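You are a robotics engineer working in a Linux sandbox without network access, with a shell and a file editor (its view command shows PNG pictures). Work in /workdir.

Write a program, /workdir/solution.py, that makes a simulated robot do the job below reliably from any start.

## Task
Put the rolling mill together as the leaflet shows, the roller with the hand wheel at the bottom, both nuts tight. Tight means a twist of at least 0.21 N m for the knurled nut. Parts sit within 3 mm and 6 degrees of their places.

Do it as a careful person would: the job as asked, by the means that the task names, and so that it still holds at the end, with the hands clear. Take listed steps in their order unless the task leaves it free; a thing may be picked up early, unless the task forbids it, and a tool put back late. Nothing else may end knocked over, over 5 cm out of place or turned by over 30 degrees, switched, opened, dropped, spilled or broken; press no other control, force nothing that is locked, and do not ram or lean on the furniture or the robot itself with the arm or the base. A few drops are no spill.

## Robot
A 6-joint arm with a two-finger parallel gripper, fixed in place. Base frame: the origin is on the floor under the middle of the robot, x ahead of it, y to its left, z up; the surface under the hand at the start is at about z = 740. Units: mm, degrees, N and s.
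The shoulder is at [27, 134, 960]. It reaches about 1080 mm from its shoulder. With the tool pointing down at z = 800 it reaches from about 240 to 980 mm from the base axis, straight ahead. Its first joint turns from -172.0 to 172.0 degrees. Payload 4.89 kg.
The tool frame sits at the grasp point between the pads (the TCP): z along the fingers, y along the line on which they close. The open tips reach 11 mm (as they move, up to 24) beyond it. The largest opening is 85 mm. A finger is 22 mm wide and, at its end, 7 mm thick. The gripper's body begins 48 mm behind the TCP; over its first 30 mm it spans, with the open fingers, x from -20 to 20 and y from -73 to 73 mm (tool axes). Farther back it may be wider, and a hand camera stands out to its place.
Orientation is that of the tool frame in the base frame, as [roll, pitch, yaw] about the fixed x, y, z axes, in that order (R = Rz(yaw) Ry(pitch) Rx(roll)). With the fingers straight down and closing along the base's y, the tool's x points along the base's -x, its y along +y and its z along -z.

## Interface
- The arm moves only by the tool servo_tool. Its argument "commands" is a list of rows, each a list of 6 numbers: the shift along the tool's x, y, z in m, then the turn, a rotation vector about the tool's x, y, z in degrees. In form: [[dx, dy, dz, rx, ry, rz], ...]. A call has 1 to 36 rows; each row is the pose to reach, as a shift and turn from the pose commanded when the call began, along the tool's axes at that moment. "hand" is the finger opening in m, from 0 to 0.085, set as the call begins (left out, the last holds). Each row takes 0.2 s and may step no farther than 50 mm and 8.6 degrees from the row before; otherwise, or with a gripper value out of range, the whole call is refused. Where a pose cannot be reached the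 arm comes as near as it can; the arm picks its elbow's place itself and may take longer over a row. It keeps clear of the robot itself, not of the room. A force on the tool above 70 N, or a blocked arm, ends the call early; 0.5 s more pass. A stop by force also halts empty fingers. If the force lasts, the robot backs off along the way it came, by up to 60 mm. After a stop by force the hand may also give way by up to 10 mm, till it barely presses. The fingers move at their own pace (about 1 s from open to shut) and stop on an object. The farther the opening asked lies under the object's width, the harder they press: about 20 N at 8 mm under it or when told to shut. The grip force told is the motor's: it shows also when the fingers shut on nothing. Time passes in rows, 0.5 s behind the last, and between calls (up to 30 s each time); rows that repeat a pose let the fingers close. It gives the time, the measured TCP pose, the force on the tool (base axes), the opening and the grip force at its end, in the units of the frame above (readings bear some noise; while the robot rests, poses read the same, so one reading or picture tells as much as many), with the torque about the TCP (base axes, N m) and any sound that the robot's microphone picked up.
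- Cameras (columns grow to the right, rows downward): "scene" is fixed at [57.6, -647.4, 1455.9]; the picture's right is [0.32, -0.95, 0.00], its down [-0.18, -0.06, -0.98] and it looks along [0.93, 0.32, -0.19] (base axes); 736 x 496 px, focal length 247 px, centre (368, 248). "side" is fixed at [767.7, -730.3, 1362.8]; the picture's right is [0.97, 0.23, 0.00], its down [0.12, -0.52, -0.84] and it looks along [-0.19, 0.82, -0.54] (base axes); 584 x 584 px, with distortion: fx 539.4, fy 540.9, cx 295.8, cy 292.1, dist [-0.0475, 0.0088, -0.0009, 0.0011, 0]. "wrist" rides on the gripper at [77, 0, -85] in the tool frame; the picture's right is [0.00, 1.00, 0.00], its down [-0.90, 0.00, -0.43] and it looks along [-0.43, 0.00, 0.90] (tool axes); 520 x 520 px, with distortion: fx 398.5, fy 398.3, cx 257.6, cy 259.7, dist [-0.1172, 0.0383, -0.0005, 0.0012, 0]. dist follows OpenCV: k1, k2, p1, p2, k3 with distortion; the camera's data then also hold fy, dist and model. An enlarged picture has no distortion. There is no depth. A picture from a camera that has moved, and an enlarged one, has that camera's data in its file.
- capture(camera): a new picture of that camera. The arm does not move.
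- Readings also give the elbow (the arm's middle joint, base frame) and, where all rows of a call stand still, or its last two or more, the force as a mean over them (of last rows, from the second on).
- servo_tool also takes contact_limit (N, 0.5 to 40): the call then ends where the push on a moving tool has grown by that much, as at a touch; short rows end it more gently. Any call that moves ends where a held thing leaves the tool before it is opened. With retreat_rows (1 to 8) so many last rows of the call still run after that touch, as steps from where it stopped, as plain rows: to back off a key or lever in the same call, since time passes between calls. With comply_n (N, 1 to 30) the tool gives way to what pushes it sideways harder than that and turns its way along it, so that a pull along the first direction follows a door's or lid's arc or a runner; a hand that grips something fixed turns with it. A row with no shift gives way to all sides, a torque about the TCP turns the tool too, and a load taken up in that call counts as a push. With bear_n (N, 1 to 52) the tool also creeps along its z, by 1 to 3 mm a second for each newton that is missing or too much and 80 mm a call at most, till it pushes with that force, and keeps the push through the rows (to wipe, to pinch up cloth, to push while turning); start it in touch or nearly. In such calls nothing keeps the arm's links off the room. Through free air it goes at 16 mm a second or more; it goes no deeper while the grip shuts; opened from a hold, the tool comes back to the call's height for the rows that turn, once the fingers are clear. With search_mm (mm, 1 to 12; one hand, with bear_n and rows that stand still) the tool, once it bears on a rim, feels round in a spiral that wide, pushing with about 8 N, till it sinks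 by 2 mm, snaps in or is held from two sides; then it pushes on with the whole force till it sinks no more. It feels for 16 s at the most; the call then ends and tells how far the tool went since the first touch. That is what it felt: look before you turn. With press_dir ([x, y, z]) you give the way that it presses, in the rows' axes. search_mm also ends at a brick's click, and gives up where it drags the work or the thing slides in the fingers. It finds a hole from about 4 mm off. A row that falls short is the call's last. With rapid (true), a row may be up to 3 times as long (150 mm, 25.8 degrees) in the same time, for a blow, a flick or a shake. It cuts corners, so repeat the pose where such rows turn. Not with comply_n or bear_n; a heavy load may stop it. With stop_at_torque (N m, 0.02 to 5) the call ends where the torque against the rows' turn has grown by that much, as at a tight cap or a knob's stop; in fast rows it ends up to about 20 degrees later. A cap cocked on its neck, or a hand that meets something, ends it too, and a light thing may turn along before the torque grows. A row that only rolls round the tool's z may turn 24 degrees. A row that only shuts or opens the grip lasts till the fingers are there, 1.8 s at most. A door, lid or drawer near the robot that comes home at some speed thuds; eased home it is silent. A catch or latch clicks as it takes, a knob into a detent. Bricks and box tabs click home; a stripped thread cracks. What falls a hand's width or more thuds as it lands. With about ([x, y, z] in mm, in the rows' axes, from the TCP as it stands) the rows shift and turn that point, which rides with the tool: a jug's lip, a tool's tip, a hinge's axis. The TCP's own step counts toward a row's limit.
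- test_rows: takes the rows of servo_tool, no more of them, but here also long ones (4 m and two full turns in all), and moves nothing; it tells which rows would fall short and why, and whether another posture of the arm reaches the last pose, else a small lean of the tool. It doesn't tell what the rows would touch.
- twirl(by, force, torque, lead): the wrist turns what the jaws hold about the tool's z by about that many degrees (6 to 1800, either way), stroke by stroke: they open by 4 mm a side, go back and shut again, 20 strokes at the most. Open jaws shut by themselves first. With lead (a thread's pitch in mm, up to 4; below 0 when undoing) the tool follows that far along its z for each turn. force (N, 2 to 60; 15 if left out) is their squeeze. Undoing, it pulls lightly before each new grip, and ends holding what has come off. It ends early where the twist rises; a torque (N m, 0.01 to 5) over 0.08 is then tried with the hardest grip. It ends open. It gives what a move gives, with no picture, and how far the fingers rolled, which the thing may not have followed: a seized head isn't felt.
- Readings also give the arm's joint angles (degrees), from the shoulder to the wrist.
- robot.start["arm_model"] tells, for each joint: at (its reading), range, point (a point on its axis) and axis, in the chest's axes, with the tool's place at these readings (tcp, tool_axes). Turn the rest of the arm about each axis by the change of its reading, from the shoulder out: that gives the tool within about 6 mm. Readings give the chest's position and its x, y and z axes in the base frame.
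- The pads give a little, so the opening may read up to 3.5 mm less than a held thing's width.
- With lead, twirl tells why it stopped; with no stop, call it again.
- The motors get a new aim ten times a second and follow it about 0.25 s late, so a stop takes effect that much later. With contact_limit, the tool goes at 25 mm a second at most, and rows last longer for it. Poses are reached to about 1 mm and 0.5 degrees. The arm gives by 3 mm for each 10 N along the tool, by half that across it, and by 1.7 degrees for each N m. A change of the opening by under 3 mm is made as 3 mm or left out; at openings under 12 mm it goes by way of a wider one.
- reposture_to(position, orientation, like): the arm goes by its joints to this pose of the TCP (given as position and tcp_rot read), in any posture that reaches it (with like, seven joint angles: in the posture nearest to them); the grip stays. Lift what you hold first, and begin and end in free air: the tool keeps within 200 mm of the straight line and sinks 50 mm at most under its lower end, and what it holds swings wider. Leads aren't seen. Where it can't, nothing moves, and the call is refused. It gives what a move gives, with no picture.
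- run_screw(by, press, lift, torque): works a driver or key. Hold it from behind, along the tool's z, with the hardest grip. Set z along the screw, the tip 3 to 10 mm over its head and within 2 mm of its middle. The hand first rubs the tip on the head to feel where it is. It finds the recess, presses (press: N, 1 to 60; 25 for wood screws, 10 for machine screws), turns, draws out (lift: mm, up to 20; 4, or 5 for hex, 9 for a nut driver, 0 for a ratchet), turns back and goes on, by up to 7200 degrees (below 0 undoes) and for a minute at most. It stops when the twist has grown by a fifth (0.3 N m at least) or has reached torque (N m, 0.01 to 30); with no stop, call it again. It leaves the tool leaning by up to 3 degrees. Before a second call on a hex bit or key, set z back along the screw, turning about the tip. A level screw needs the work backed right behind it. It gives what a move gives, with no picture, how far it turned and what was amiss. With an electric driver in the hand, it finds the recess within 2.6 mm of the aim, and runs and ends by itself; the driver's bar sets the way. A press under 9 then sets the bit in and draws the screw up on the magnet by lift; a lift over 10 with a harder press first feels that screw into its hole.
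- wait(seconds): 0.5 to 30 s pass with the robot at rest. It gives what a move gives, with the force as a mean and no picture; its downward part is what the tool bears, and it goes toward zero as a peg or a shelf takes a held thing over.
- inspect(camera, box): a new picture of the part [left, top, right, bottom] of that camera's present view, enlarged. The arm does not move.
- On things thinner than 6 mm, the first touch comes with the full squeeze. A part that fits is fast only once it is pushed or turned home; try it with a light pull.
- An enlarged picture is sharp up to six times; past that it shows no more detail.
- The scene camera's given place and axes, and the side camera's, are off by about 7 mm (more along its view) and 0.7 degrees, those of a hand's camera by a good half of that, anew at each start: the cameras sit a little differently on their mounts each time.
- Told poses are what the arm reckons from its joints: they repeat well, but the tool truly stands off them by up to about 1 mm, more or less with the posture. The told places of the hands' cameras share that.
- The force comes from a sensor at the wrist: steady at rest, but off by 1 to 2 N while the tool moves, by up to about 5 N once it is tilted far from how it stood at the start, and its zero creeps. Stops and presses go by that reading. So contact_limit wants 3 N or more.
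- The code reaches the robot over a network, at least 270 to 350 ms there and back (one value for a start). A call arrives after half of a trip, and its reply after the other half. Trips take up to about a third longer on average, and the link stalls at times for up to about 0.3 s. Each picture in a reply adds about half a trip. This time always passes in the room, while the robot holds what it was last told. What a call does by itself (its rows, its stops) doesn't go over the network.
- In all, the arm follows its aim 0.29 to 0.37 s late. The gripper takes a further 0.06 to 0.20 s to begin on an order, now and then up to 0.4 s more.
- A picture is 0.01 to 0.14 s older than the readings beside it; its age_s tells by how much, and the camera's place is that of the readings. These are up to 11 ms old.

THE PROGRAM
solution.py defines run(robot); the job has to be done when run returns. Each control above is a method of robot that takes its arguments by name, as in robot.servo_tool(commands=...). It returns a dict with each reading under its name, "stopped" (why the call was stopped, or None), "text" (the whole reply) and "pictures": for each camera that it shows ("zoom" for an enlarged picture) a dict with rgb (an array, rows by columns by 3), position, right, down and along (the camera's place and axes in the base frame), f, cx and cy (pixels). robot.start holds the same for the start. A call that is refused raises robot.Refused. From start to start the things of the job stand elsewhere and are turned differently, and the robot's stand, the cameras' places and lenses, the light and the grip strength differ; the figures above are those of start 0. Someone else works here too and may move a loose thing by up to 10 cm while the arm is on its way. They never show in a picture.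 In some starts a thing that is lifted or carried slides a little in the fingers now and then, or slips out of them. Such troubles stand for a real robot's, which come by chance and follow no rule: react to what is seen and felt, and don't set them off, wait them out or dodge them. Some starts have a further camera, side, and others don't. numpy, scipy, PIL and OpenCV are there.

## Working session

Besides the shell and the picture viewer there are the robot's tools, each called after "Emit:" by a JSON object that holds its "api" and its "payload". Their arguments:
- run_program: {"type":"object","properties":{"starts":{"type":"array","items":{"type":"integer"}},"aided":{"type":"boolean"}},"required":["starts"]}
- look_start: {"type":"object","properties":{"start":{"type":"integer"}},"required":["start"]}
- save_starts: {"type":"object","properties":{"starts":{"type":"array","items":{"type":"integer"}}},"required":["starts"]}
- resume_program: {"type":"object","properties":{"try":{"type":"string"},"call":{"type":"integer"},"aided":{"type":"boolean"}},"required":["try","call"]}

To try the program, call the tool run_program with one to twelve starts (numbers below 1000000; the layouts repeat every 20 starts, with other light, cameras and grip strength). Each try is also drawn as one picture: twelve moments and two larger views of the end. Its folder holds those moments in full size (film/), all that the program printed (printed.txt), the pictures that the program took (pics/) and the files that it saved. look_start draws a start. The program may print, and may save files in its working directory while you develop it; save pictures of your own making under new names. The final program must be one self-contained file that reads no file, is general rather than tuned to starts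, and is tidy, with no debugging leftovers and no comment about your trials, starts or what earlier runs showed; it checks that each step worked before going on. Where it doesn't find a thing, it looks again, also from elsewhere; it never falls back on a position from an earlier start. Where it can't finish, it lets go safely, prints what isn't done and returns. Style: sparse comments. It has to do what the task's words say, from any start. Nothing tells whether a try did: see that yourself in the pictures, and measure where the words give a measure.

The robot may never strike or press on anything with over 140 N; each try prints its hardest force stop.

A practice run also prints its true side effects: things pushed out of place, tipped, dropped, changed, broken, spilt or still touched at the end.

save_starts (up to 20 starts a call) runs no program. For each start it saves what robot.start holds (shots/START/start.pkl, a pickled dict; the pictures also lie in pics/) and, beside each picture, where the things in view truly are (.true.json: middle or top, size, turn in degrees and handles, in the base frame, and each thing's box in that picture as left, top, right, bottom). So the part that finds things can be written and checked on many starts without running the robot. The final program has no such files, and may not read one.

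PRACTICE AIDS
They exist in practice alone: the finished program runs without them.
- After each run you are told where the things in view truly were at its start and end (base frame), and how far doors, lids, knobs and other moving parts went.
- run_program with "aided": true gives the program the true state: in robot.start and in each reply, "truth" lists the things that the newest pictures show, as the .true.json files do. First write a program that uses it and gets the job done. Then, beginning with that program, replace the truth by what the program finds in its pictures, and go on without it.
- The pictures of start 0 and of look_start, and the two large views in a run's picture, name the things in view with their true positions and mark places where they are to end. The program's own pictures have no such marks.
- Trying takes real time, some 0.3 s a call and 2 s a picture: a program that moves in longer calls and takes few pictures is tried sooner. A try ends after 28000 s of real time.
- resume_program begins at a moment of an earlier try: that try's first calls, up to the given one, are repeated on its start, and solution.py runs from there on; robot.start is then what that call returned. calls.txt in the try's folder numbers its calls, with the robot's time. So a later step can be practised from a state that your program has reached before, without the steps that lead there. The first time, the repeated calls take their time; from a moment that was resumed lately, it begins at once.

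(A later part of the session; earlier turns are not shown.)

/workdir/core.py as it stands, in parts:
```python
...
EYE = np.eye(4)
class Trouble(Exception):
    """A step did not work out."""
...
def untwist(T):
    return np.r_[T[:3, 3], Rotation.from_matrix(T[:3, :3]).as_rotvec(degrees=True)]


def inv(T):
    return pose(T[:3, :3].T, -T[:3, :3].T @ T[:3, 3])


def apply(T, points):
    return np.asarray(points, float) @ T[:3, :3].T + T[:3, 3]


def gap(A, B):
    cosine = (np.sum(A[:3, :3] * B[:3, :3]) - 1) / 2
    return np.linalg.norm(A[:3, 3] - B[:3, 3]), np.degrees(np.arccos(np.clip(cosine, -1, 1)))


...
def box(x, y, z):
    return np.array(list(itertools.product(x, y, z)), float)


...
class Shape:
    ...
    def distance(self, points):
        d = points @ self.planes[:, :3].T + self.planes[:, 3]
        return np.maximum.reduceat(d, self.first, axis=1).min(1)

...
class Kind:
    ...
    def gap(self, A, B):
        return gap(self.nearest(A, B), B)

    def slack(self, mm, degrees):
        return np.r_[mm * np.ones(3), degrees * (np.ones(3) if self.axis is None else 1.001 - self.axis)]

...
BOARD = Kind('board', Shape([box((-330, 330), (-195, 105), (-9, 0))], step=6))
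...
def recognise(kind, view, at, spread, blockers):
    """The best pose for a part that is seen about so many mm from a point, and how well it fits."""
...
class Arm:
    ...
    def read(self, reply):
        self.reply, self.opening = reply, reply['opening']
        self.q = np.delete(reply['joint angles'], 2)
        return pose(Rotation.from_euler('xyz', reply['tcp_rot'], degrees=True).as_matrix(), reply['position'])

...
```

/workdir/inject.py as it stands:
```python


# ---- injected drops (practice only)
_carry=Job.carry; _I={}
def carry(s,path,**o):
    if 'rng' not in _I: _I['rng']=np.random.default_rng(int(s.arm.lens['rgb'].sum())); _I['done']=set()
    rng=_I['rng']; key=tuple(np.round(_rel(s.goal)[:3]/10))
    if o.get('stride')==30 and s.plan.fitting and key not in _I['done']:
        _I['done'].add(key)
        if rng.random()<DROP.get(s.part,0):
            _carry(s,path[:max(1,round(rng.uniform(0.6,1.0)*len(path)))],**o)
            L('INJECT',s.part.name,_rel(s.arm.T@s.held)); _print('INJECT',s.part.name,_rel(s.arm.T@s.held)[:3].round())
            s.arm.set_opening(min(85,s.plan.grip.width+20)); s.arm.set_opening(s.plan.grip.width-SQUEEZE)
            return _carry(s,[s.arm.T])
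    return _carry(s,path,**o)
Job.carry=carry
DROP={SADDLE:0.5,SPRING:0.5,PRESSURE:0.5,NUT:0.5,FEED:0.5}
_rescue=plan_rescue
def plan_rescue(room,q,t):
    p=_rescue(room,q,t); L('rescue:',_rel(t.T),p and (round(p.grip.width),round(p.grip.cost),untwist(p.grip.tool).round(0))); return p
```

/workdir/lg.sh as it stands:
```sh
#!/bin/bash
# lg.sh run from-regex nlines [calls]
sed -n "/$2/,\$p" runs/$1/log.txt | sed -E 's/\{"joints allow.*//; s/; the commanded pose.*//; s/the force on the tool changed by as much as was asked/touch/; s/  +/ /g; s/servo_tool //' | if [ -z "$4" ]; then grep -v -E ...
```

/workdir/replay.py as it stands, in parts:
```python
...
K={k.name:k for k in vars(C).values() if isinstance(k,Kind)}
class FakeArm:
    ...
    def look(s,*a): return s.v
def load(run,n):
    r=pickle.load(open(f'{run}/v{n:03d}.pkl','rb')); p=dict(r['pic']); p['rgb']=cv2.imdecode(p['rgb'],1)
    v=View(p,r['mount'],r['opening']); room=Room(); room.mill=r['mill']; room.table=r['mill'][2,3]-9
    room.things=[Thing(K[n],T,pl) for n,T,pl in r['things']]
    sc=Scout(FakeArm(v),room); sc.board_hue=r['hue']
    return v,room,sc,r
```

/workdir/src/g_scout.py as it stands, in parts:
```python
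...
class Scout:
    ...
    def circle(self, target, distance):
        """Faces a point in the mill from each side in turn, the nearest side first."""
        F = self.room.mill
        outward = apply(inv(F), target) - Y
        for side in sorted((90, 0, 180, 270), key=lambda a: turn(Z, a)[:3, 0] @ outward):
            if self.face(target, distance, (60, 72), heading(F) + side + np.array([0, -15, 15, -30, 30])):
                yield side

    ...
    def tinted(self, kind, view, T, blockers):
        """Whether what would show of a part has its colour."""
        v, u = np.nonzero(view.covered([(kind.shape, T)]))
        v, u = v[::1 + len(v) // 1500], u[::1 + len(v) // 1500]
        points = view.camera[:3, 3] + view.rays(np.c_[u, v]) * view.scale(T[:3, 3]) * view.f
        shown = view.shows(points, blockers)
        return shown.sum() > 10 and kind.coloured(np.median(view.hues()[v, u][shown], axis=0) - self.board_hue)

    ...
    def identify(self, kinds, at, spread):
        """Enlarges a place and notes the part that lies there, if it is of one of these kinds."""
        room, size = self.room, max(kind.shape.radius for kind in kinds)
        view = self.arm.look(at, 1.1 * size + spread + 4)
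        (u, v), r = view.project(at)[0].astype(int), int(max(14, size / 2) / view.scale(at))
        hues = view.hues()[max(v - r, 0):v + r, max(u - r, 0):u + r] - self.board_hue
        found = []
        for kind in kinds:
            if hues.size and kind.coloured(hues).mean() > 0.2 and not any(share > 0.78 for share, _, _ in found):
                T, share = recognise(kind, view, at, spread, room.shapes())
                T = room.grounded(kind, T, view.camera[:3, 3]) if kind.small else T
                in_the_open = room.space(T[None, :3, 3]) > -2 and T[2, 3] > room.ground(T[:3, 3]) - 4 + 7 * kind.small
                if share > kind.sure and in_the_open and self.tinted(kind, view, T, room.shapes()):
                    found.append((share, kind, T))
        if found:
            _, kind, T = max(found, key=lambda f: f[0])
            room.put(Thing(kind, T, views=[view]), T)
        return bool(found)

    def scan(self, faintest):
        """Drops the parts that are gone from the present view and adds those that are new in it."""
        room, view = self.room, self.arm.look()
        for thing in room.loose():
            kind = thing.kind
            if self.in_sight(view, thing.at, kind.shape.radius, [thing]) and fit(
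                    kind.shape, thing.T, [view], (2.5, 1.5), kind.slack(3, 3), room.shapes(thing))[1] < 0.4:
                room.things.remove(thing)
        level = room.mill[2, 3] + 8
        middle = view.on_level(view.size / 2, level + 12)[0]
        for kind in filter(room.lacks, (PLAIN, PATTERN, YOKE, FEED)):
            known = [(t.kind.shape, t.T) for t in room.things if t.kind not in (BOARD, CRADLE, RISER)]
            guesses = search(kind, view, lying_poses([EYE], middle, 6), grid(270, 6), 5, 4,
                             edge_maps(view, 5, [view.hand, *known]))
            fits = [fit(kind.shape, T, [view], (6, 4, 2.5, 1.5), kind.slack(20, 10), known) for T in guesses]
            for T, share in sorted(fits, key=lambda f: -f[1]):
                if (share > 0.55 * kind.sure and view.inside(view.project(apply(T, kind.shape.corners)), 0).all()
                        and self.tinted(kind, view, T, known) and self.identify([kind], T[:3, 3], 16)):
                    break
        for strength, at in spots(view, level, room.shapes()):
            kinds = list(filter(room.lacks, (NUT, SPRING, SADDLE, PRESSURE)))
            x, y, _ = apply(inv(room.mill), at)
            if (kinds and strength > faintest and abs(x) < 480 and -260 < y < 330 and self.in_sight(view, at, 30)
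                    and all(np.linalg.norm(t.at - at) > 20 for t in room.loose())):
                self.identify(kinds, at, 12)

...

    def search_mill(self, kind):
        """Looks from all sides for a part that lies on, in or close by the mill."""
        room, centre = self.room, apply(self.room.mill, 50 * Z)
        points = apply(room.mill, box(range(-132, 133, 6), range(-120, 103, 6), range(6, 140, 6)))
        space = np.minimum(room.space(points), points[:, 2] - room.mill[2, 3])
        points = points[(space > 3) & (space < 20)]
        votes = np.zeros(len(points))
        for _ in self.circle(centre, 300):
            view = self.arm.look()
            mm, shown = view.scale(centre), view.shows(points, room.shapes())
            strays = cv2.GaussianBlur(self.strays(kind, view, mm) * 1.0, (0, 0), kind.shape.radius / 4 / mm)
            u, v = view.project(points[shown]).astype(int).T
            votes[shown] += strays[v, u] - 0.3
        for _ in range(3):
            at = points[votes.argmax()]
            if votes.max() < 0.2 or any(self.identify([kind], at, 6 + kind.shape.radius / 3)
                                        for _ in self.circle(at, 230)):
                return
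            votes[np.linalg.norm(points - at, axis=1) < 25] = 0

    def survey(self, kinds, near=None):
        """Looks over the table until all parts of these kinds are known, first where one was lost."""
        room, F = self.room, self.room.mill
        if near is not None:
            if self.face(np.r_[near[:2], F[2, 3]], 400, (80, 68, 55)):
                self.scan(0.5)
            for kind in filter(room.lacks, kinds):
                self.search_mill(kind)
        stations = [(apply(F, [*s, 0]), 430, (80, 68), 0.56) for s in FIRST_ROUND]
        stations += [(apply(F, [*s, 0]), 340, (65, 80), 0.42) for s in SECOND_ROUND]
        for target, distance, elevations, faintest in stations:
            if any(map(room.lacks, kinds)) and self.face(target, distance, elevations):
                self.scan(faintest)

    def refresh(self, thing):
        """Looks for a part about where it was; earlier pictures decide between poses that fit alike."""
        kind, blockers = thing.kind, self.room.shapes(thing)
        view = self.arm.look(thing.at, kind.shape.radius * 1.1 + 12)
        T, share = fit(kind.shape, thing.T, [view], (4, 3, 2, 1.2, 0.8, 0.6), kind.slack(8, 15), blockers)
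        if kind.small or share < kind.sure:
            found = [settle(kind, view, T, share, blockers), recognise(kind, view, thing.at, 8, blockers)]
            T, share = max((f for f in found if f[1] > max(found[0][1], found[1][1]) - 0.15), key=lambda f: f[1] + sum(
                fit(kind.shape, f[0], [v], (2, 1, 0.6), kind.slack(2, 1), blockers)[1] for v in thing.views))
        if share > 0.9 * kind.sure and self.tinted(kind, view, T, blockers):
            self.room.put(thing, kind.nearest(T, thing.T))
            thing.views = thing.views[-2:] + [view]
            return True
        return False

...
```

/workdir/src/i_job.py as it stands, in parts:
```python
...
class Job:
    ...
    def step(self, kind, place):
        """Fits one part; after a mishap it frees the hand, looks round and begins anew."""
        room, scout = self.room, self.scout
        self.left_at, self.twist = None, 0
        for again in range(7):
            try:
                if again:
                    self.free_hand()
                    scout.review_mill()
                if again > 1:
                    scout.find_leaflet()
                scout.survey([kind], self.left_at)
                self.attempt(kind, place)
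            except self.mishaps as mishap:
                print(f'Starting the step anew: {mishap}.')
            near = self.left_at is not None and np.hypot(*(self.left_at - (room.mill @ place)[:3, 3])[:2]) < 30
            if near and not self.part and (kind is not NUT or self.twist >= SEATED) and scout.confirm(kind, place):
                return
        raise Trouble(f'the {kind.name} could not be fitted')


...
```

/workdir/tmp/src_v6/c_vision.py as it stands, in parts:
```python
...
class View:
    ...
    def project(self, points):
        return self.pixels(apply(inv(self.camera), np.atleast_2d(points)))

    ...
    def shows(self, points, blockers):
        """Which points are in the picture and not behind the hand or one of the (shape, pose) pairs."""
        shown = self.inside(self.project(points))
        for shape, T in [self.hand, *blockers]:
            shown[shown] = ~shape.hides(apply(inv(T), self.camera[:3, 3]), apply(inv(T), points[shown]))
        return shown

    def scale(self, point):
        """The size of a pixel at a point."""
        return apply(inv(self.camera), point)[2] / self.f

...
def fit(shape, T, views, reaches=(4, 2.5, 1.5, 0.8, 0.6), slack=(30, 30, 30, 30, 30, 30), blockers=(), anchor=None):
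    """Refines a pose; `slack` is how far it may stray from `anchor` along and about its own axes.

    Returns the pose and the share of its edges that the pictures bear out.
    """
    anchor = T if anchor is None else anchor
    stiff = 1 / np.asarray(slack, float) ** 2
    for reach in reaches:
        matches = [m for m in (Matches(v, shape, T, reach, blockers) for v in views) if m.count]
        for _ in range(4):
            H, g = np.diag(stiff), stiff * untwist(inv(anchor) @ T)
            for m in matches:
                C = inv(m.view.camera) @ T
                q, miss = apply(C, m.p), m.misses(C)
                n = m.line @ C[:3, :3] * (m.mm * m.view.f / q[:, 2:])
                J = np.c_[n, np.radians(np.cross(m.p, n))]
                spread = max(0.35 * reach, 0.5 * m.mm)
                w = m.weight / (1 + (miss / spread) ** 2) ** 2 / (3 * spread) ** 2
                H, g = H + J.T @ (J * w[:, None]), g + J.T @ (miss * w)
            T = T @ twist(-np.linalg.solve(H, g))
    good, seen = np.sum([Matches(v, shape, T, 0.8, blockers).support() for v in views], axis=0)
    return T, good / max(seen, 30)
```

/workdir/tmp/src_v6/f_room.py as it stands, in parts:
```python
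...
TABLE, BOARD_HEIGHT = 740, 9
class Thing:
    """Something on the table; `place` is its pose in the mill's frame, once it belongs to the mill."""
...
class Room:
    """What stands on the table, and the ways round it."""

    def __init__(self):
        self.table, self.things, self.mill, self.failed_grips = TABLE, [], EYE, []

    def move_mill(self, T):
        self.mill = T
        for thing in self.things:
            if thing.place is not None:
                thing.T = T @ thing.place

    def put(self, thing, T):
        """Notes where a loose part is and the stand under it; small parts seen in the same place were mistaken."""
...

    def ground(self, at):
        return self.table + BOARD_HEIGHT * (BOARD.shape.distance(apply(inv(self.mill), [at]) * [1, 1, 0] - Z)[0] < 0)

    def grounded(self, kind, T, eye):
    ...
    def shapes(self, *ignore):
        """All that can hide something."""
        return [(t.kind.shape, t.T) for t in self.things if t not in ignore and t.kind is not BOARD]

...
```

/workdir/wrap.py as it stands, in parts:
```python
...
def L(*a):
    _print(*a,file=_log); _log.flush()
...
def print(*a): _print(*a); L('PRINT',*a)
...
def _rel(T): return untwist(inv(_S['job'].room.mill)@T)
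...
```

```bash
cd /workdir && export OMP_NUM_THREADS=1 OPENBLAS_NUM_THREADS=1 && python3 - <<'E'
import re
def sub(f,a,b):
    s=open(f).read(); assert s.count(a)==1,(f,a,s.count(a)); open(f,'w').write(s.replace(a,b))
sub('src/c_vision.py','good / max(seen, 30)','good / max(seen, 50)')
sub('src/f_room.py','''    """What stands on the table, and the ways round it."""

    def __init__(self):
        self.table, self.things, self.mill, self.failed_grips = TABLE, [], EYE, []
''','''    """What stands on the table, and the ways round it; `mirages` are sightings that a closer look belied."""

    def __init__(self):
        self.table, self.mill = TABLE, EYE
        self.things, self.mirages, self.failed_grips = [], [], []
''')
sub('src/f_room.py','''    def ground(self, at):
        return self.table + BOARD_HEIGHT * (BOARD.shape.distance(apply(inv(self.mill), [at]) * [1, 1, 0] - Z)[0] < 0)
''','''    def ground(self, points):
        """The height of the board if it is under all the points, else that of the table."""
        under = apply(inv(self.mill), np.atleast_2d(points)) * [1, 1, 0] - Z
        return self.table + BOARD_HEIGHT * np.all(BOARD.shape.distance(under) < 0)
''')
sub('src/g_scout.py','''            _, kind, T = max(found, key=lambda f: f[0])
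            room.put(Thing(kind, T, views=[view]), T)
''','''            share, kind, T = max(found, key=lambda f: f[0])
            thing = Thing(kind, T, views=[view])
            if share < kind.sure + 0.1 and any(t.kind is kind and gap(t.T, T)[0] < 40 for t in room.mirages):
                thing.failures = 2
            room.put(thing, T)
''')
s=open('src/g_scout.py').read()
a=s.index('    def search_mill('); b=s.index('    def survey(')
s=s[:a]+'''    def hunches(self, kind, views, spread):
        """Places round the mill that show a part's colour, the best match to its shape first."""
        room, known = self.room, self.room.shapes()
        points = apply(room.mill, box(range(-132, 133, 6), range(-120, 103, 6), range(6, 140, 6)))
        space = np.minimum(room.space(points), points[:, 2] - room.mill[2, 3])
        points = points[(space > 3) & (space < 20)]
        votes, found = np.zeros((len(views), len(points))), []
        for view, row in zip(views, votes):
            mm, shown = view.scale(apply(room.mill, 50 * Z)), view.shows(points, known)
            strays = cv2.GaussianBlur(self.strays(kind, view, mm) * 1.0, (0, 0), kind.shape.radius / 4 / mm)
            u, v = view.project(points[shown]).astype(int).T
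            row[shown] = strays[v, u] - 0.3
        while len(found) < 12 and votes.sum(0).max() > 0.2 and all(merit < 0.85 for merit, _ in found):
            k = votes.sum(0).argmax()
            T, _ = recognise(kind, views[votes[:, k].argmax()], points[k], spread, known)
            T, share = fit(kind.shape, T, views, (3, 2, 1.5, 1), kind.slack(8, 8), known)
            found.append((share + 0.1 * votes[:, k].sum(), T[:3, 3] if share > 0.5 else points[k]))
            votes[:, np.linalg.norm(points - points[k], axis=1) < 25] = 0
        return [at for _, at in sorted(found, key=lambda f: -f[0])]

    def search_mill(self, kind):
        """Looks from all sides for a part that lies on, in or close by the mill."""
        views = [self.arm.look() for _ in self.circle(apply(self.room.mill, 50 * Z), 300)]
        spread = 6 + kind.shape.radius / 3
        for at in self.hunches(kind, views, spread)[:3]:
            if any(self.identify([kind], at, spread) for _ in self.circle(at, 230)):
                return

'''+s[b:]
open('src/g_scout.py','w').write(s)
sub('src/g_scout.py','''        if share > 0.9 * kind.sure and self.tinted(kind, view, T, blockers):
''','''        corners = apply(T, kind.shape.corners)
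        sunk = self.room.ground(corners) - corners[:, 2].min()
        if share > 0.9 * kind.sure and sunk < 5 and self.tinted(kind, view, T, blockers):
''')
sub('src/i_job.py','''                room.things.remove(thing)
                raise Trouble(f'the {kind.name} is no longer''','''                room.things.remove(thing)
                room.mirages.append(thing)
                raise Trouble(f'the {kind.name} is no longer''')
sub('src/i_job.py','for again in range(7):','for again in range(12):')
E
./build.sh; cat > t25.py <<'E'
from replay import *
import sys,time
cases=pickle.load(open('tmp/mill_cases.pkl','rb'))
for i,(run,k,vs,at) in enumerate(cases):
    if '187' in run and k=='knurled nut': at=np.array([67,-47,24.])
    if '209' in run and vs[0]!=77 or '204' in run and vs[0]!=181 or '147' in run: continue
    if at is None and '017' not in run or at is not None and at[0]<-130 or i%2!=int(sys.argv[1]): continue
    kind=K[k]; L=[load(run,n) for n in vs]; t0=time.time()
    H=L[0][2].hunches(kind,[l[0] for l in L],6+kind.shape.radius/3); H=[apply(inv(L[0][1].mill),h) for h in H]
    print(run[-3:],k[:8],vs[0],len(H),[round(np.linalg.norm(h-at)) if at is not None else h.round() for h in H[:3]],f'{time.time()-t0:.0f}s',flush=True)
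E
python3 t25.py 0 > tmp/o1.txt 2>&1 & python3 t25.py 1 > tmp/o2.txt 2>&1; wait; cat tmp/o1.txt tmp/o2.txt; grep -n '008_start3' mock.py
```

```text
200 yoke 189 1 [1] 3s
200 yoke 243 0 [] 2s
200 yoke 305 0 [] 2s
204 pattern  181 0 [] 2s
187 pressure 278 12 [1, 2, 179] 22s
187 knurled  508 12 [3, 126, 108] 10s
207 pressure 383 12 [133, 101, 11] 22s
220 pressure 241 12 [16, 84, 150] 21s
223 spring b 255 1 [1] 3s
228 bronze s 92 1 [0] 3s
233 bronze s 52 4 [0, 176, 97] 8s
200 yoke 206 0 [] 2s
200 yoke 267 0 [] 2s
200 yoke 344 0 [] 2s
209 plain ro 77 10 [array([ 12., -30.,  54.]), array([-72., 102., 132.]), array([-12., -36.,  42.])] 15s
187 spring b 180 1 [2] 3s
187 knurled  472 12 [3, 123, 167] 10s
207 knurled  469 12 [1, 1, 122] 10s
222 knurled  416 12 [6, 7, 114] 10s
223 spring b 169 1 [1] 3s
223 knurled  409 1 [3] 3s
228 spring b 197 1 [0] 3s
34:    def __init__(s,seed,slip=0.0,move=0.0,slide=0.0,rec='runs/008_start3/v030.pkl',shot=3):
```

```bash
cd /workdir && export OMP_NUM_THREADS=1 OPENBLAS_NUM_THREADS=1 && python3 - <<'E'
def sub(f,a,b):
    s=open(f).read(); assert s.count(a)==1,(f,a,s.count(a)); open(f,'w').write(s.replace(a,b))
sub('src/g_scout.py','''            T, _ = recognise(kind, views[votes[:, k].argmax()], points[k], spread, known)
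            T, share = fit(kind.shape, T, views, (3, 2, 1.5, 1), kind.slack(8, 8), known)
''','''            guesses = [recognise(kind, views[i], points[k], spread, known)[0] for i in np.argsort(-votes[:, k])[:2]]
            T, share = max((fit(kind.shape, T, views, (3, 2, 1.5, 1), kind.slack(8, 8), known) for T in guesses),
                           key=lambda f: f[1])
''')
sub('src/g_scout.py','found.append((share + 0.1 * votes','found.append((share + 0.12 * votes')
E
./build.sh; python3 t25.py 0 > tmp/o1.txt 2>&1 & python3 t25.py 1 > tmp/o2.txt 2>&1; wait; cat tmp/o1.txt tmp/o2.txt | grep -v ' 0 \[\]'; sed -n 25,60p mock.py | cut -c1-220; ls shots | head -30 | tr '\n' ' '; grep -m3 refresh runs/016_start163/log.txt
```

```text
200 yoke 189 1 [1] 4s
187 pressure 278 12 [1, 3, 2] 42s
187 knurled  508 12 [2, 159, 126] 19s
207 pressure 383 1 [2] 6s
220 pressure 241 12 [16, 84, 51] 44s
223 spring b 255 1 [1] 5s
228 bronze s 92 1 [0] 5s
233 bronze s 52 1 [0] 6s
209 plain ro 77 10 [array([-72., 102., 132.]), array([-54., 102., 114.]), array([-42., 102., 138.])] 29s
187 spring b 180 1 [2] 6s
187 knurled  472 12 [3, 123, 167] 18s
207 knurled  469 2 [1, 124] 4s
222 knurled  416 1 [6] 3s
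223 spring b 169 1 [1] 5s
223 knurled  409 1 [3] 3s
228 spring b 197 1 [0] 5s
            sh=(0.62+0.42*(P[:,:3]@T[:3,:3].T@light))[k]
            for x,y,rr in holes:
                p=M[:3,3]+R*en[...,None]; sh=np.where(np.hypot(p[...,0]-x,p[...,1]-y)<rr,0.15,sh)
            depth[y0:y1,x0:x1][ok]=en[ok]; img[y0:y1,x0:x1][ok]=sh[ok][:,None]*np.array(col,np.float32)
    return np.clip(cv2.GaussianBlur(img,(0,0),0.7)+rng.normal(0,1.5,img.shape),0,255).astype(np.uint8)
HOLES={YOKE:[(x,y,3.5) for x in(-42,42) for y in(-19,19)]+[(0,0,14)],FEED:[(-18,0,3.1),(18,0,3.1)],NUT:[(0,0,3.3)]}
class Refused(Exception): pass
class Mock:
    Refused=Refused
    def __init__(s,seed,slip=0.0,move=0.0,slide=0.0,rec='runs/008_start3/v030.pkl',shot=3):
        s.rng=np.random.default_rng(seed); s.slip,s.mv,s.slide=slip,move,slide
        r=pickle.load(open(rec,'rb')); K={k.name:k for k in vars(C).values() if isinstance(k,Kind)}
        s.things=[Thing(K[n],T.copy()) for n,T,_ in r['things']]; s.F=r['mill']; s.table=s.F[2,3]-9
        s.start=pickle.load(open(f'shots/{shot}/start.pkl','rb'))
        s.T=pose(Rotation.from_euler('xyz',s.start['tcp_rot'],degrees=True).as_matrix(),s.start['position'])
        s.op=s.asked=85.2; s.held=None; s.t=0; s.placed=set(); s.nut=None; s.events=[]
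        for k in K.values(): k.shape.bevel[:]=0
        for t in s.things:
            if t.kind.small: s.fall(t,False)
        s.events=[]
    def reply(s,stopped=None,**k):
        q=joints(s.T); q=s.q if q is None else q; s.q=q
        return dict(time=s.t,position=list(s.T[:3,3].round(1)),tcp_rot=list(Rotation.from_matrix(s.T[:3,:3]).as_euler('xyz',degrees=True)),contact_force=[0,0,0],torque=[0,0,0.25 if s.held and s.held[0].kind is NUT and ab
                    opening=s.op,grasp_force=0,stopped=stopped,text='',**{'joint angles':list(np.insert(q,2,0))},**k)
    def room(s,*skip):
        r=Room(); r.table=s.table; r.things=[t for t in s.things if t not in skip]; return r
    def fall(s,th,tumble):
        k=th.kind
        for kk,p in STEPS:
            G=s.F@shift(p); d=(inv(G)@th.T)[:3,3]
            if kk is k and np.hypot(*d[:2])<1.3 and -3<d[2]<ENTRY[k]+4 and k.gap(th.T,G)[1]<4:
                th.T=k.nearest(G,th.T)
                if k is NUT: th.T=shift(min(d[2],7)*Z)@th.T
                return
        T=th.T
        if tumble: T=shift(*s.rng.normal(0,12,2),0)@pose(Rotation.random(random_state=s.rng).as_matrix(),T[:3,3])
0 1 10 11 12 13 14 15 16 17 18 19 2 3 4 5 6 7 8 9 refresh: True [112.6   35.69   8.79  -0.09  -0.04 140.23] v31 bronze saddle=0.94
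refresh: True [ 320.28 -135.55    7.89   -0.21    0.24 -175.92] v51 bronze saddle=0.96
refresh: True [-209.11   56.28   30.63    0.09   -0.51   -0.08] v68 plain roller=0.70
```

```bash
cd /workdir && export OMP_NUM_THREADS=1 OPENBLAS_NUM_THREADS=1 && sed -i "s#runs/008_start3/v030.pkl#tmp/mock_rec.pkl#" mock.py && cp runs/016_start163/v031.pkl tmp/mock_rec.pkl && (timeout 560 python3 mock.py 1 0.1 0.1 0.1 > tmp/o1.txt 2>&1 & timeout 560 python3 mock.py 2 0.15 0.1 0.1 > tmp/o2.txt 2>&1; wait); tail -12 tmp/o1.txt | cut -c1-200; tail -12 tmp/o2.txt | cut -c1-200; tail -14 runs/017_start200/solution.py
```

```text
Starting the step anew: the fingers did not get hold of the pressure block.
Starting the step anew: the knurled nut slipped out of the fingers.
Nut tight: 0.25 N m.
INJECT knurled nut [ 83. -36. 158.]
Starting the step anew: the knurled nut slipped out of the fingers.
Nut tight: 0.25 N m.
INJECT feed table [ 77. -78. 143.]
Starting the step anew: the feed table slipped out of the fingers.
The mill is put together.
['bronze saddle lies at [ 57.  -3. 111.]', 'spring block lies at [-42.   0.  65.]', 'slip', 'pattern roller lies at [-223.  -28.   16.]', 'pattern roller lies at [150. -90.  16.]', 'pressure block lie
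robot 1192.8000000000027 real 287.8760573863983
[np.float64(0.0), np.float64(0.0), np.float64(0.0), np.float64(0.1), np.float64(0.0), np.float64(0.0), np.float64(0.3), np.float64(0.0), np.float64(0.0), np.float64(0.0), np.float64(0.0), np.float64(0
Starting the step anew: the pressure block slipped out of the fingers.
Nut tight: 0.25 N m.
INJECT knurled nut [ 77. -33. 160.]
Starting the step anew: the knurled nut slipped out of the fingers.
Starting the step anew: the knurled nut slipped out of the fingers.
Nut tight: 0.25 N m.
INJECT feed table [ 77. -78. 143.]
Starting the step anew: the feed table slipped out of the fingers.
The mill is put together.
['slip', 'bronze saddle lies at [-38.  -2. 118.]', 'slip', 'bronze saddle lies at [ 156. -140.   10.]', 'bronze saddle lies at [ 170. -150.    9.]', 'bronze saddle lies at [ 57.  -3. 111.]', 'slide', 
robot 1498.8000000000038 real 449.0721125602722
[np.float64(0.0), np.float64(0.0), np.float64(0.0), np.float64(0.2), np.float64(0.0), np.float64(0.0), np.float64(0.0), np.float64(0.0), np.float64(0.0), np.float64(0.0), np.float64(0.0), np.float64(0
def carry(s,path,**o):
    if 'rng' not in _I:
        rng=_I['rng']=np.random.default_rng(int(s.arm.lens['rgb'].sum()))
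        _I['todo']={k:('lift' if rng.random()<0.3 else 'carry',rng.uniform(0.1,0.9)) for k,p in KINDS_TO_DROP if rng.random()<p}
    mode,frac=_I['todo'].get(s.part,(None,0))
    if mode and (mode=='lift' and o.get('contact_limit')==20 or mode=='carry' and o.get('stride')==30):
        del _I['todo'][s.part]
        _carry(s,path[:max(1,round(frac*len(path)))],**o)
        L('INJECT',s.part.name,mode,_rel(s.arm.T@s.held)); _print('INJECT',s.part.name,_rel(s.arm.T@s.held)[:3].round())
        s.arm.set_opening(min(85,s.plan.grip.width+20)); s.arm.set_opening(s.plan.grip.width-SQUEEZE)
        return _carry(s,[s.arm.T])
    return _carry(s,path,**o)
Job.carry=carry
KINDS_TO_DROP=[(PLAIN,0.6),(PATTERN,0.6),(YOKE,0.5),(FEED,0.5)]
```

```bash
cd /workdir && cat mk.sh build.sh && ./build.sh && grep -c mirages core.py && rm -rf tmp/src_v7 && cp -r src tmp/src_v7 && sed -n '/^# ---- injected/,$p' runs/017_start200/solution.py > inject_big.py && cat >> inject_big.py <<'E'
_rescue=plan_rescue
def plan_rescue(room,q,t):
    p=_rescue(room,q,t); L('rescue:',_rel(t.T),p and (round(p.grip.width),round(p.grip.cost),untwist(p.grip.tool).round(0))); return p
E
(cat core.py wrap.py; echo; cat inject_big.py) > solution.py && python3 -c "import ast;ast.parse(open('solution.py').read())" && head -4 inject_big.py && ls runs | tail -2 && df -h /workdir | tail -1
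```

```text
#!/bin/bash
cd /workdir; ./build.sh; cat core.py wrap.py > solution.py; python3 -c "import core"
#!/bin/bash
cd /workdir; cat src/[a-y]_*.py > core.py
4
# ---- injected drops (practice only)
_carry=Job.carry; _I={}
def carry(s,path,**o):
    if 'rng' not in _I:
018_start228
018_start233
/dev/vda        252G  7.8G   74G  10% /
```

Emit:
{"api": "run_program", "payload": {"starts": [200,204,209,203,208,213]}}

```text
start 200: the program ran to its end; ended at 1031 s after 331 calls; force stops 0; side effects: none; picture: runs/019_start200/film.png
truly, at the start (base frame, mm): bronze saddle middle [555.0, -88.0, 758.0], turned 17.0 degrees; bronze saddle middle [723.0, 52.0, 758.0], turned 114.0 degrees; spring block middle [672.0, -206.0, 765.0], turned -72.0 degrees; spring block middle [909.0, 5.0, 756.0], turned 149.0 degrees; pressure block middle [686.0, -16.0, 759.0], turned 0.0 degrees; pressure block middle [789.0, 85.0, 750.0], turned -86.0 degrees; plain roller middle [505.0, 262.0, 780.0], turned -136.0 degrees; pattern roller middle [436.0, 210.0, 780.0], turned -135.0 degrees; mill yoke middle [390.0, 136.0, 764.0], turned -45.0 degrees; feed table middle [723.0, -168.0, 763.0], turned -45.0 degrees; knurled nut middle [611.0, -153.0, 756.0], turned -60.0 degrees; knurled nut middle [671.0, -117.0, 756.0], turned -45.0 degrees; rolling mill leaflet middle [776.0, 274.0, 873.0], turned -44.0 degrees; mill frame middle [599.0, 76.0, 808.0], turned -45.0 degrees; beige job board middle [574.0, 51.0, 760.0], turned -45.0 degrees
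truly, at the end (base frame, mm): bronze saddle middle [635.0, 53.0, 788.0], turned -45.0 degrees; bronze saddle middle [576.0, 113.0, 788.0], turned 135.0 degrees; spring block middle [577.0, 112.0, 813.0], turned -45.0 degrees; spring block middle [636.0, 53.0, 813.0], turned 135.0 degrees; pressure block middle [576.0, 113.0, 840.0], turned 135.0 degrees; pressure block middle [636.0, 53.0, 840.0], turned 135.0 degrees; plain roller middle [614.0, 74.0, 796.0], turned -147.0 degrees; pattern roller middle [606.0, 83.0, 829.0], turned -138.0 degrees; mill yoke middle [606.0, 83.0, 856.0], turned -45.0 degrees; feed table middle [577.0, 53.0, 809.0], turned -45.0 degrees; knurled nut middle [622.0, 40.0, 868.0], turned -94.0 degrees; knurled nut middle [590.0, 126.0, 868.0], turned -37.0 degrees; mill frame middle [599.0, 76.0, 808.0], turned -45.0 degrees; beige job board middle [574.0, 51.0, 760.0], turned -45.0 degrees; rolling mill leaflet middle [776.0, 274.0, 873.0], turned -44.0 degrees
Starting the step anew: the pressure block slipped out of the fingers.
Starting the step anew: the knurled nut slipped out of the fingers.
Starting the step anew: the knurled nut slipped out of the fingers.
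Nut tight: 0.37 N m.
Starting the step anew: the knurled nut slipped out of the fingers.
Nut tight: 0.39 N m.
The mill is put together.

start 204: the program ran to its end; ended at 1185 s after 395 calls; force stops 0; side effects: none; picture: runs/019_start204/film.png
truly, at the start (base frame, mm): bronze saddle middle [523.0, 67.0, 758.0], turned 178.0 degrees; bronze saddle middle [684.0, 239.0, 755.0], turned 167.0 degrees; spring block middle [486.0, -55.0, 750.0], turned -31.0 degrees; spring block middle [849.0, 7.0, 765.0], turned 105.0 degrees; pressure block middle [795.0, -121.0, 759.0], turned -59.0 degrees; pressure block middle [718.0, 151.0, 759.0], turned -141.0 degrees; plain roller middle [505.0, 333.0, 780.0], turned -136.0 degrees; pattern roller middle [436.0, 281.0, 780.0], turned -135.0 degrees; mill yoke middle [390.0, 206.0, 764.0], turned -45.0 degrees; feed table middle [723.0, -98.0, 763.0], turned -45.0 degrees; knurled nut middle [658.0, -57.0, 756.0], turned 5.0 degrees; knurled nut middle [653.0, -151.0, 756.0], turned 173.0 degrees
truly, at the end (base frame, mm): bronze saddle middle [576.0, 183.0, 788.0], turned 135.0 degrees; bronze saddle middle [636.0, 124.0, 788.0], turned 135.0 degrees; spring block middle [576.0, 184.0, 813.0], turned -45.0 degrees; spring block middle [636.0, 124.0, 813.0], turned 135.0 degrees; pressure block middle [636.0, 124.0, 840.0], turned -45.0 degrees; pressure block middle [576.0, 184.0, 840.0], turned -45.0 degrees; plain roller middle [614.0, 145.0, 796.0], turned 45.0 degrees; pattern roller middle [606.0, 154.0, 829.0], turned -135.0 degrees; mill yoke middle [606.0, 154.0, 856.0], turned -45.0 degrees; feed table middle [577.0, 124.0, 809.0], turned -44.0 degrees; knurled nut middle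 [589.0, 197.0, 868.0], turned 18.0 degrees; knurled nut middle [622.0, 111.0, 868.0], turned 177.0 degrees; mill frame middle [599.0, 147.0, 808.0], turned -45.0 degrees; beige job board middle [574.0, 122.0, 760.0], turned -45.0 degrees; rolling mill leaflet middle [805.0, 338.0, 873.0], turned -50.0 degrees
INJECT plain roller [-42.  22. 215.]
Starting the step anew: the plain roller slipped out of the fingers.
INJECT pattern roller [-22.   2. 178.]
Starting the step anew: the pattern roller slipped out of the fingers.
Nut tight: 0.30 N m.
Nut tight: 0.29 N m.
The mill is put together.

start 209: the program ran to its end; ended at 1079 s after 378 calls; force stops 0; side effects: none; picture: runs/019_start209/film.png
truly, at the start (base frame, mm): bronze saddle middle [611.0, -88.0, 758.0], turned -69.0 degrees; bronze saddle middle [868.0, -99.0, 758.0], turned -102.0 degrees; spring block middle [798.0, -332.0, 765.0], turned 133.0 degrees; spring block middle [707.0, 113.0, 765.0], turned -83.0 degrees; pressure block middle [762.0, -295.0, 759.0], turned -14.0 degrees; pressure block middle [961.0, -185.0, 755.0], turned 78.0 degrees; plain roller middle [575.0, 191.0, 780.0], turned -136.0 degrees; pattern roller middle [507.0, 139.0, 780.0], turned -135.0 degrees; mill yoke middle [461.0, 65.0, 764.0], turned -45.0 degrees; feed table middle [793.0, -239.0, 763.0], turned -45.0 degrees; knurled nut middle [721.0, -169.0, 756.0], turned 136.0 degrees; knurled nut middle [661.0, -260.0, 752.0], turned 165.0 degrees
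truly, at the end (base frame, mm): bronze saddle middle [647.0, 42.0, 788.0], turned -46.0 degrees; bronze saddle middle [706.0, -18.0, 788.0], turned -45.0 degrees; spring block middle [706.0, -18.0, 813.0], turned 135.0 degrees; spring block middle [647.0, 41.0, 813.0], turned -45.0 degrees; pressure block middle [647.0, 42.0, 840.0], turned -45.0 degrees; pressure block middle [706.0, -18.0, 840.0], turned 135.0 degrees; plain roller middle [685.0, 3.0, 796.0], turned -148.0 degrees; pattern roller middle [677.0, 12.0, 829.0], turned -138.0 degrees; mill yoke middle [677.0, 12.0, 856.0], turned -45.0 degrees; feed table middle [647.0, -17.0, 809.0], turned -45.0 degrees; knurled nut middle [661.0, 55.0, 868.0], turned 146.0 degrees; knurled nut middle [693.0, -31.0, 868.0], turned 144.0 degrees; mill frame middle [670.0, 5.0, 808.0], turned -45.0 degrees; beige job board middle [645.0, -20.0, 760.0], turned -45.0 degrees; rolling mill leaflet middle [778.0, 245.0, 873.0], turned -46.0 degrees
Starting the step anew: the spring block slipped out of the fingers.
INJECT yoke [-190. -115.   55.]
Starting the step anew: the yoke slipped out of the fingers.
Starting the step anew: the yoke slipped out of the fingers.
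Nut tight: 0.41 N m.
Starting the step anew: the knurled nut slipped out of the fingers.
Nut tight: 0.37 N m.
INJECT feed table [115. -75. 102.]
Starting the step anew: the feed table slipped out of the fingers.
Starting the step anew: the mill frame is not where it was.
The mill is put together.

start 203: the program ran to its end; ended at 995 s after 347 calls; force stops 0; side effects: none; picture: runs/019_start203/film.png
truly, at the start (base frame, mm): bronze saddle middle [773.0, -204.0, 758.0], turned 139.0 degrees; bronze saddle middle [746.0, 64.0, 758.0], turned 95.0 degrees; spring block middle [740.0, -57.0, 765.0], turned 57.0 degrees; spring block middle [755.0, 163.0, 761.0], turned 116.0 degrees; pressure block middle [537.0, 25.0, 759.0], turned -125.0 degrees; pressure block middle [834.0, -20.0, 759.0], turned 92.0 degrees; plain roller middle [540.0, 297.0, 780.0], turned -136.0 degrees; pattern roller middle [472.0, 245.0, 780.0], turned -135.0 degrees; mill yoke middle [426.0, 171.0, 764.0], turned -45.0 degrees; feed table middle [758.0, -133.0, 763.0], turned -45.0 degrees; knurled nut middle [598.0, -37.0, 756.0], turned -173.0 degrees; knurled nut middle [702.0, -186.0, 756.0], turned 127.0 degrees; beige job board middle [610.0, 86.0, 760.0], turned -45.0 degrees
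truly, at the end (base frame, mm): bronze saddle middle [671.0, 88.0, 788.0], turned 135.0 degrees; bronze saddle middle [612.0, 148.0, 788.0], turned -45.0 degrees; spring block middle [612.0, 148.0, 813.0], turned 135.0 degrees; spring block middle [671.0, 88.0, 813.0], turned 135.0 degrees; pressure block middle [612.0, 148.0, 840.0], turned -45.0 degrees; pressure block middle [671.0, 89.0, 840.0], turned 134.0 degrees; plain roller middle [650.0, 109.0, 796.0], turned -148.0 degrees; pattern roller middle [641.0, 118.0, 829.0], turned 45.0 degrees; mill yoke middle [642.0, 119.0, 856.0], turned -45.0 degrees; feed table middle [612.0, 89.0, 809.0], turned -45.0 degrees; knurled nut middle [625.0, 161.0, 868.0], turned -168.0 degrees; knurled nut middle [658.0, 75.0, 868.0], turned 111.0 degrees; mill frame middle [634.0, 111.0, 808.0], turned -45.0 degrees; beige job board middle [609.0, 86.0, 760.0], turned -45.0 degrees; rolling mill leaflet middle [860.0, 250.0, 873.0], turned -44.0 degrees
INJECT pattern roller [-54.   2. 166.]
Starting the step anew: the pattern roller slipped out of the fingers.
INJECT yoke [-154.  -87.  111.]
Starting the step anew: the yoke slipped out of the fingers.
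Nut tight: 0.44 N m.
Nut tight: 0.35 N m.
INJECT feed table [259. -96.  54.]
Starting the step anew: the feed table slipped out of the fingers.
The mill is put together.

start 208: the program ran to its end; ended at 927 s after 293 calls; force stops 0; side effects: none; picture: runs/019_start208/film.png
truly, at the start (base frame, mm): bronze saddle middle [535.0, 81.0, 758.0], turned 117.0 degrees; bronze saddle middle [994.0, -76.0, 755.0], turned -65.0 degrees; spring block middle [663.0, -175.0, 765.0], turned -8.0 degrees; spring block middle [870.0, 61.0, 756.0], turned 27.0 degrees; pressure block middle [858.0, -149.0, 759.0], turned 7.0 degrees; pressure block middle [764.0, 142.0, 759.0], turned 87.0 degrees; plain roller middle [575.0, 262.0, 780.0], turned -136.0 degrees; pattern roller middle [507.0, 210.0, 780.0], turned -135.0 degrees; mill yoke middle [461.0, 136.0, 764.0], turned -45.0 degrees; feed table middle [793.0, -168.0, 763.0], turned -45.0 degrees; knurled nut middle [667.0, -90.0, 756.0], turned 156.0 degrees; knurled nut middle [736.0, -132.0, 756.0], turned -67.0 degrees; mill frame middle [670.0, 76.0, 808.0], turned -45.0 degrees; beige job board middle [645.0, 51.0, 760.0], turned -45.0 degrees
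truly, at the end (base frame, mm): bronze saddle middle [647.0, 113.0, 788.0], turned 135.0 degrees; bronze saddle middle [706.0, 53.0, 788.0], turned 135.0 degrees; spring block middle [706.0, 53.0, 813.0], turned -45.0 degrees; spring block middle [647.0, 112.0, 813.0], turned 135.0 degrees; pressure block middle [706.0, 53.0, 840.0], turned -45.0 degrees; pressure block middle [647.0, 112.0, 840.0], turned 135.0 degrees; plain roller middle [685.0, 74.0, 796.0], turned 45.0 degrees; pattern roller middle [676.0, 83.0, 829.0], turned -135.0 degrees; mill yoke middle [676.0, 83.0, 856.0], turned -45.0 degrees; feed table middle [647.0, 53.0, 809.0], turned -45.0 degrees; knurled nut middle [660.0, 126.0, 868.0], turned 164.0 degrees; knurled nut middle [693.0, 40.0, 868.0], turned -93.0 degrees; mill frame middle [670.0, 76.0, 808.0], turned -45.0 degrees; beige job board middle [645.0, 51.0, 760.0], turned -45.0 degrees; rolling mill leaflet middle [850.0, 272.0, 873.0], turned -46.0 degrees
INJECT plain roller [-171.   52.  167.]
Starting the step anew: the plain roller slipped out of the fingers.
INJECT pattern roller [-91.  -1. 153.]
Starting the step anew: the pattern roller slipped out of the fingers.
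Nut tight: 0.38 N m.
Nut tight: 0.41 N m.
The mill is put together.

start 213: the program ran to its end; ended at 1044 s after 357 calls; force stops 0; side effects: none; picture: runs/019_start213/film.png
truly, at the start (base frame, mm): bronze saddle middle [563.0, -23.0, 758.0], turned 149.0 degrees; bronze saddle middle [749.0, 122.0, 749.0], turned 132.0 degrees; spring block middle [518.0, -4.0, 765.0], turned 17.0 degrees; spring block middle [853.0, 15.0, 756.0], turned 24.0 degrees; pressure block middle [683.0, -165.0, 759.0], turned 168.0 degrees; pressure block middle [1010.0, -77.0, 750.0], turned 136.0 degrees; plain roller middle [540.0, 227.0, 780.0], turned -136.0 degrees; pattern roller middle [472.0, 175.0, 780.0], turned -135.0 degrees; mill yoke middle [426.0, 100.0, 764.0], turned -45.0 degrees; feed table middle [758.0, -204.0, 763.0], turned -45.0 degrees; knurled nut middle [547.0, -78.0, 756.0], turned -40.0 degrees; knurled nut middle [623.0, -189.0, 756.0], turned -163.0 degrees; mill frame middle [634.0, 40.0, 808.0], turned -45.0 degrees; beige job board middle [610.0, 16.0, 760.0], turned -45.0 degrees; rolling mill leaflet middle [821.0, 227.0, 873.0], turned -45.0 degrees
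truly, at the end (base frame, mm): bronze saddle middle [612.0, 77.0, 788.0], turned 135.0 degrees; bronze saddle middle [671.0, 18.0, 788.0], turned 135.0 degrees; spring block middle [612.0, 77.0, 813.0], turned 135.0 degrees; spring block middle [671.0, 18.0, 813.0], turned -45.0 degrees; pressure block middle [612.0, 77.0, 840.0], turned 134.0 degrees; pressure block middle [671.0, 18.0, 840.0], turned 135.0 degrees; plain roller middle [650.0, 39.0, 796.0], turned -147.0 degrees; pattern roller middle [641.0, 47.0, 829.0], turned -137.0 degrees; mill yoke middle [641.0, 48.0, 856.0], turned 135.0 degrees; feed table middle [612.0, 18.0, 809.0], turned -45.0 degrees; knurled nut middle [625.0, 91.0, 868.0], turned -32.0 degrees; knurled nut middle [658.0, 4.0, 868.0], turned -178.0 degrees; mill frame middle [634.0, 40.0, 808.0], turned -45.0 degrees; beige job board middle [610.0, 16.0, 760.0], turned -45.0 degrees; rolling mill leaflet middle [821.0, 227.0, 873.0], turned -45.0 degrees
INJECT plain roller [-209.   55.   70.]
Starting the step anew: the plain roller slipped out of the fingers.
Starting the step anew: the spring block is no longer where it was.
INJECT pattern roller [-95.  -2. 152.]
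Starting the step anew: the pattern roller slipped out of the fingers.
INJECT yoke [-93. -52. 138.]
Starting the step anew: the yoke slipped out of the fingers.
Nut tight: 0.38 N m.
Nut tight: 0.37 N m.
INJECT feed table [261. -94.  54.]
Starting the step anew: the feed table slipped out of the fingers.
The mill is put together.
```

```bash
cd /workdir && sed -i 's/^DROP=.*/DROP={SADDLE:0.25,SPRING:0.25,PRESSURE:0.35,NUT:0.9}/' inject.py && cat core.py wrap.py inject.py > solution.py && python3 -c "import ast;ast.parse(open('solution.py').read())" && ./lg.sh 019_start209 'INJECT feed' 24 | grep -v -E 'leads_on'; ./lg.sh 018_start187 'take:' 12
```

```text
INJECT feed table carry [114.87 -75.37 102.09 -0.18 -0.12 0.06]
 [317] 1 {'hand': 0.08} t=967 p=[696.9, -129.6, 864.0] F=[1.2, -0.1, 0.0] op=79.9 g=0.1 {'heard': 'thud'}
PRINT Starting the step anew: the feed table slipped out of the fingers.
identify: True [113.91 -76.66 3.03] v325 feed table=0.96
survey: 
 feed table [114.01 -77.1 2.69] tilt 1
refresh: True [113.53 -75.82 3.33 0.28 -0.1 172.78] v327 feed table=0.95
approach: feed table rest [0. 0. 0.] w=36 open=52 cost=12 lean=0
take: [ 0. 0. 22.89 -180. -0. -0. ]
sight_part: True [ -1.18 -0.11 22.66 -179.94 -0.01 -0.68] v333 feed table=0.87
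 [335] 11 {'contact_limit': 4} t=1003 p=[549.4, -74.5, 775.3] F=[1.3, -0.3, 0.7] op=36.0 g=33.9 STOP stopped in row 10: touch
set_down: [ -30. -149.99 4. 0.05 0. -14.8 ]
refresh: True [ -29.17 -150.44 3.74 -0.11 0.2 -14.96] v339 feed table=0.73
approach: feed table direct w=60 open=76 cost=24 lean=22
take: [ -3.71 0. 21.36 115.23 -115.23 -22.4 ]
sight_part: True [ -4.18 -0.17 20.93 115.13 -115.25 -22.84] v345 feed table=0.80
refit_mill: False [676.71 11.56 748.98 -0.04 0.02 -45.2 ] v345 feed table=0.80 mill frame=0.43
aim: TROUBLE the mill frame is not where it was v345 feed table=0.80 mill frame=0.43
PRINT Starting the step anew: the mill frame is not where it was.
sight_part: True [ -4.63 -0.17 21.38 115.44 -115.32 -23.16] v348 feed table=0.80
 [350] 11 {'contact_limit': 4} t=1033 p=[541.0, -82.9, 771.4] F=[1.0, 0.9, 0.3] op=60.1 g=33.9 STOP stopped in row 10: touch
set_down: [ -30. -149.99 4. 0.05 -0.01 5.2 ]
take: [ -0. 0. 21.02 127.28 -127.28 -0. ]
sight_part: True [ 0.23 -0.06 20.73 -127.02 127.23 0.28] v39 bronze saddle=0.87
sight_part: True [ 0. -0.04 21.05 -126.96 127.15 -0.14] v41 bronze saddle=0.93
aim: [-42. 0. 114. 0. -0. -0.]
lower: end 13.0 got 13.0
sits: False bronze saddle [ 0. 0.09 0.64 0.18 0.02 -0.38] 0.94 rivals 4:0.69 8:0.52 13:0.38 15:0.23 21:0.12 25:0.07 0:0.85 v46 mill frame=0.93 bronze saddle=0.94 real 376
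sits: True bronze saddle [-0.15 0.16 0.25 -0. -0.51 -0.32] 0.94 rivals 1:0.94 10:0.27 12:0.27 17:0.27 22:0.21 24:0.22 0:0.67 v48 mill frame=0.83 bronze saddle=0.94 real 3
refresh: True [144.56 129.31 1.63 -82.1 59.9 82.13] v50 bronze saddle=0.95
approach: bronze saddle rest [ 0. 90. 0.] w=32 open=48 cost=0 lean=0
take: [ 0. 0. 18.29 -0. -90. 0. ]
leads_on: True [ -30. -150. 10.4 -83.67 58.6 83.69]
sight_part: True [ -0.37 -0.04 18.91 -0.11 -89.49 0.1 ] v56 bronze saddle=0.95
```

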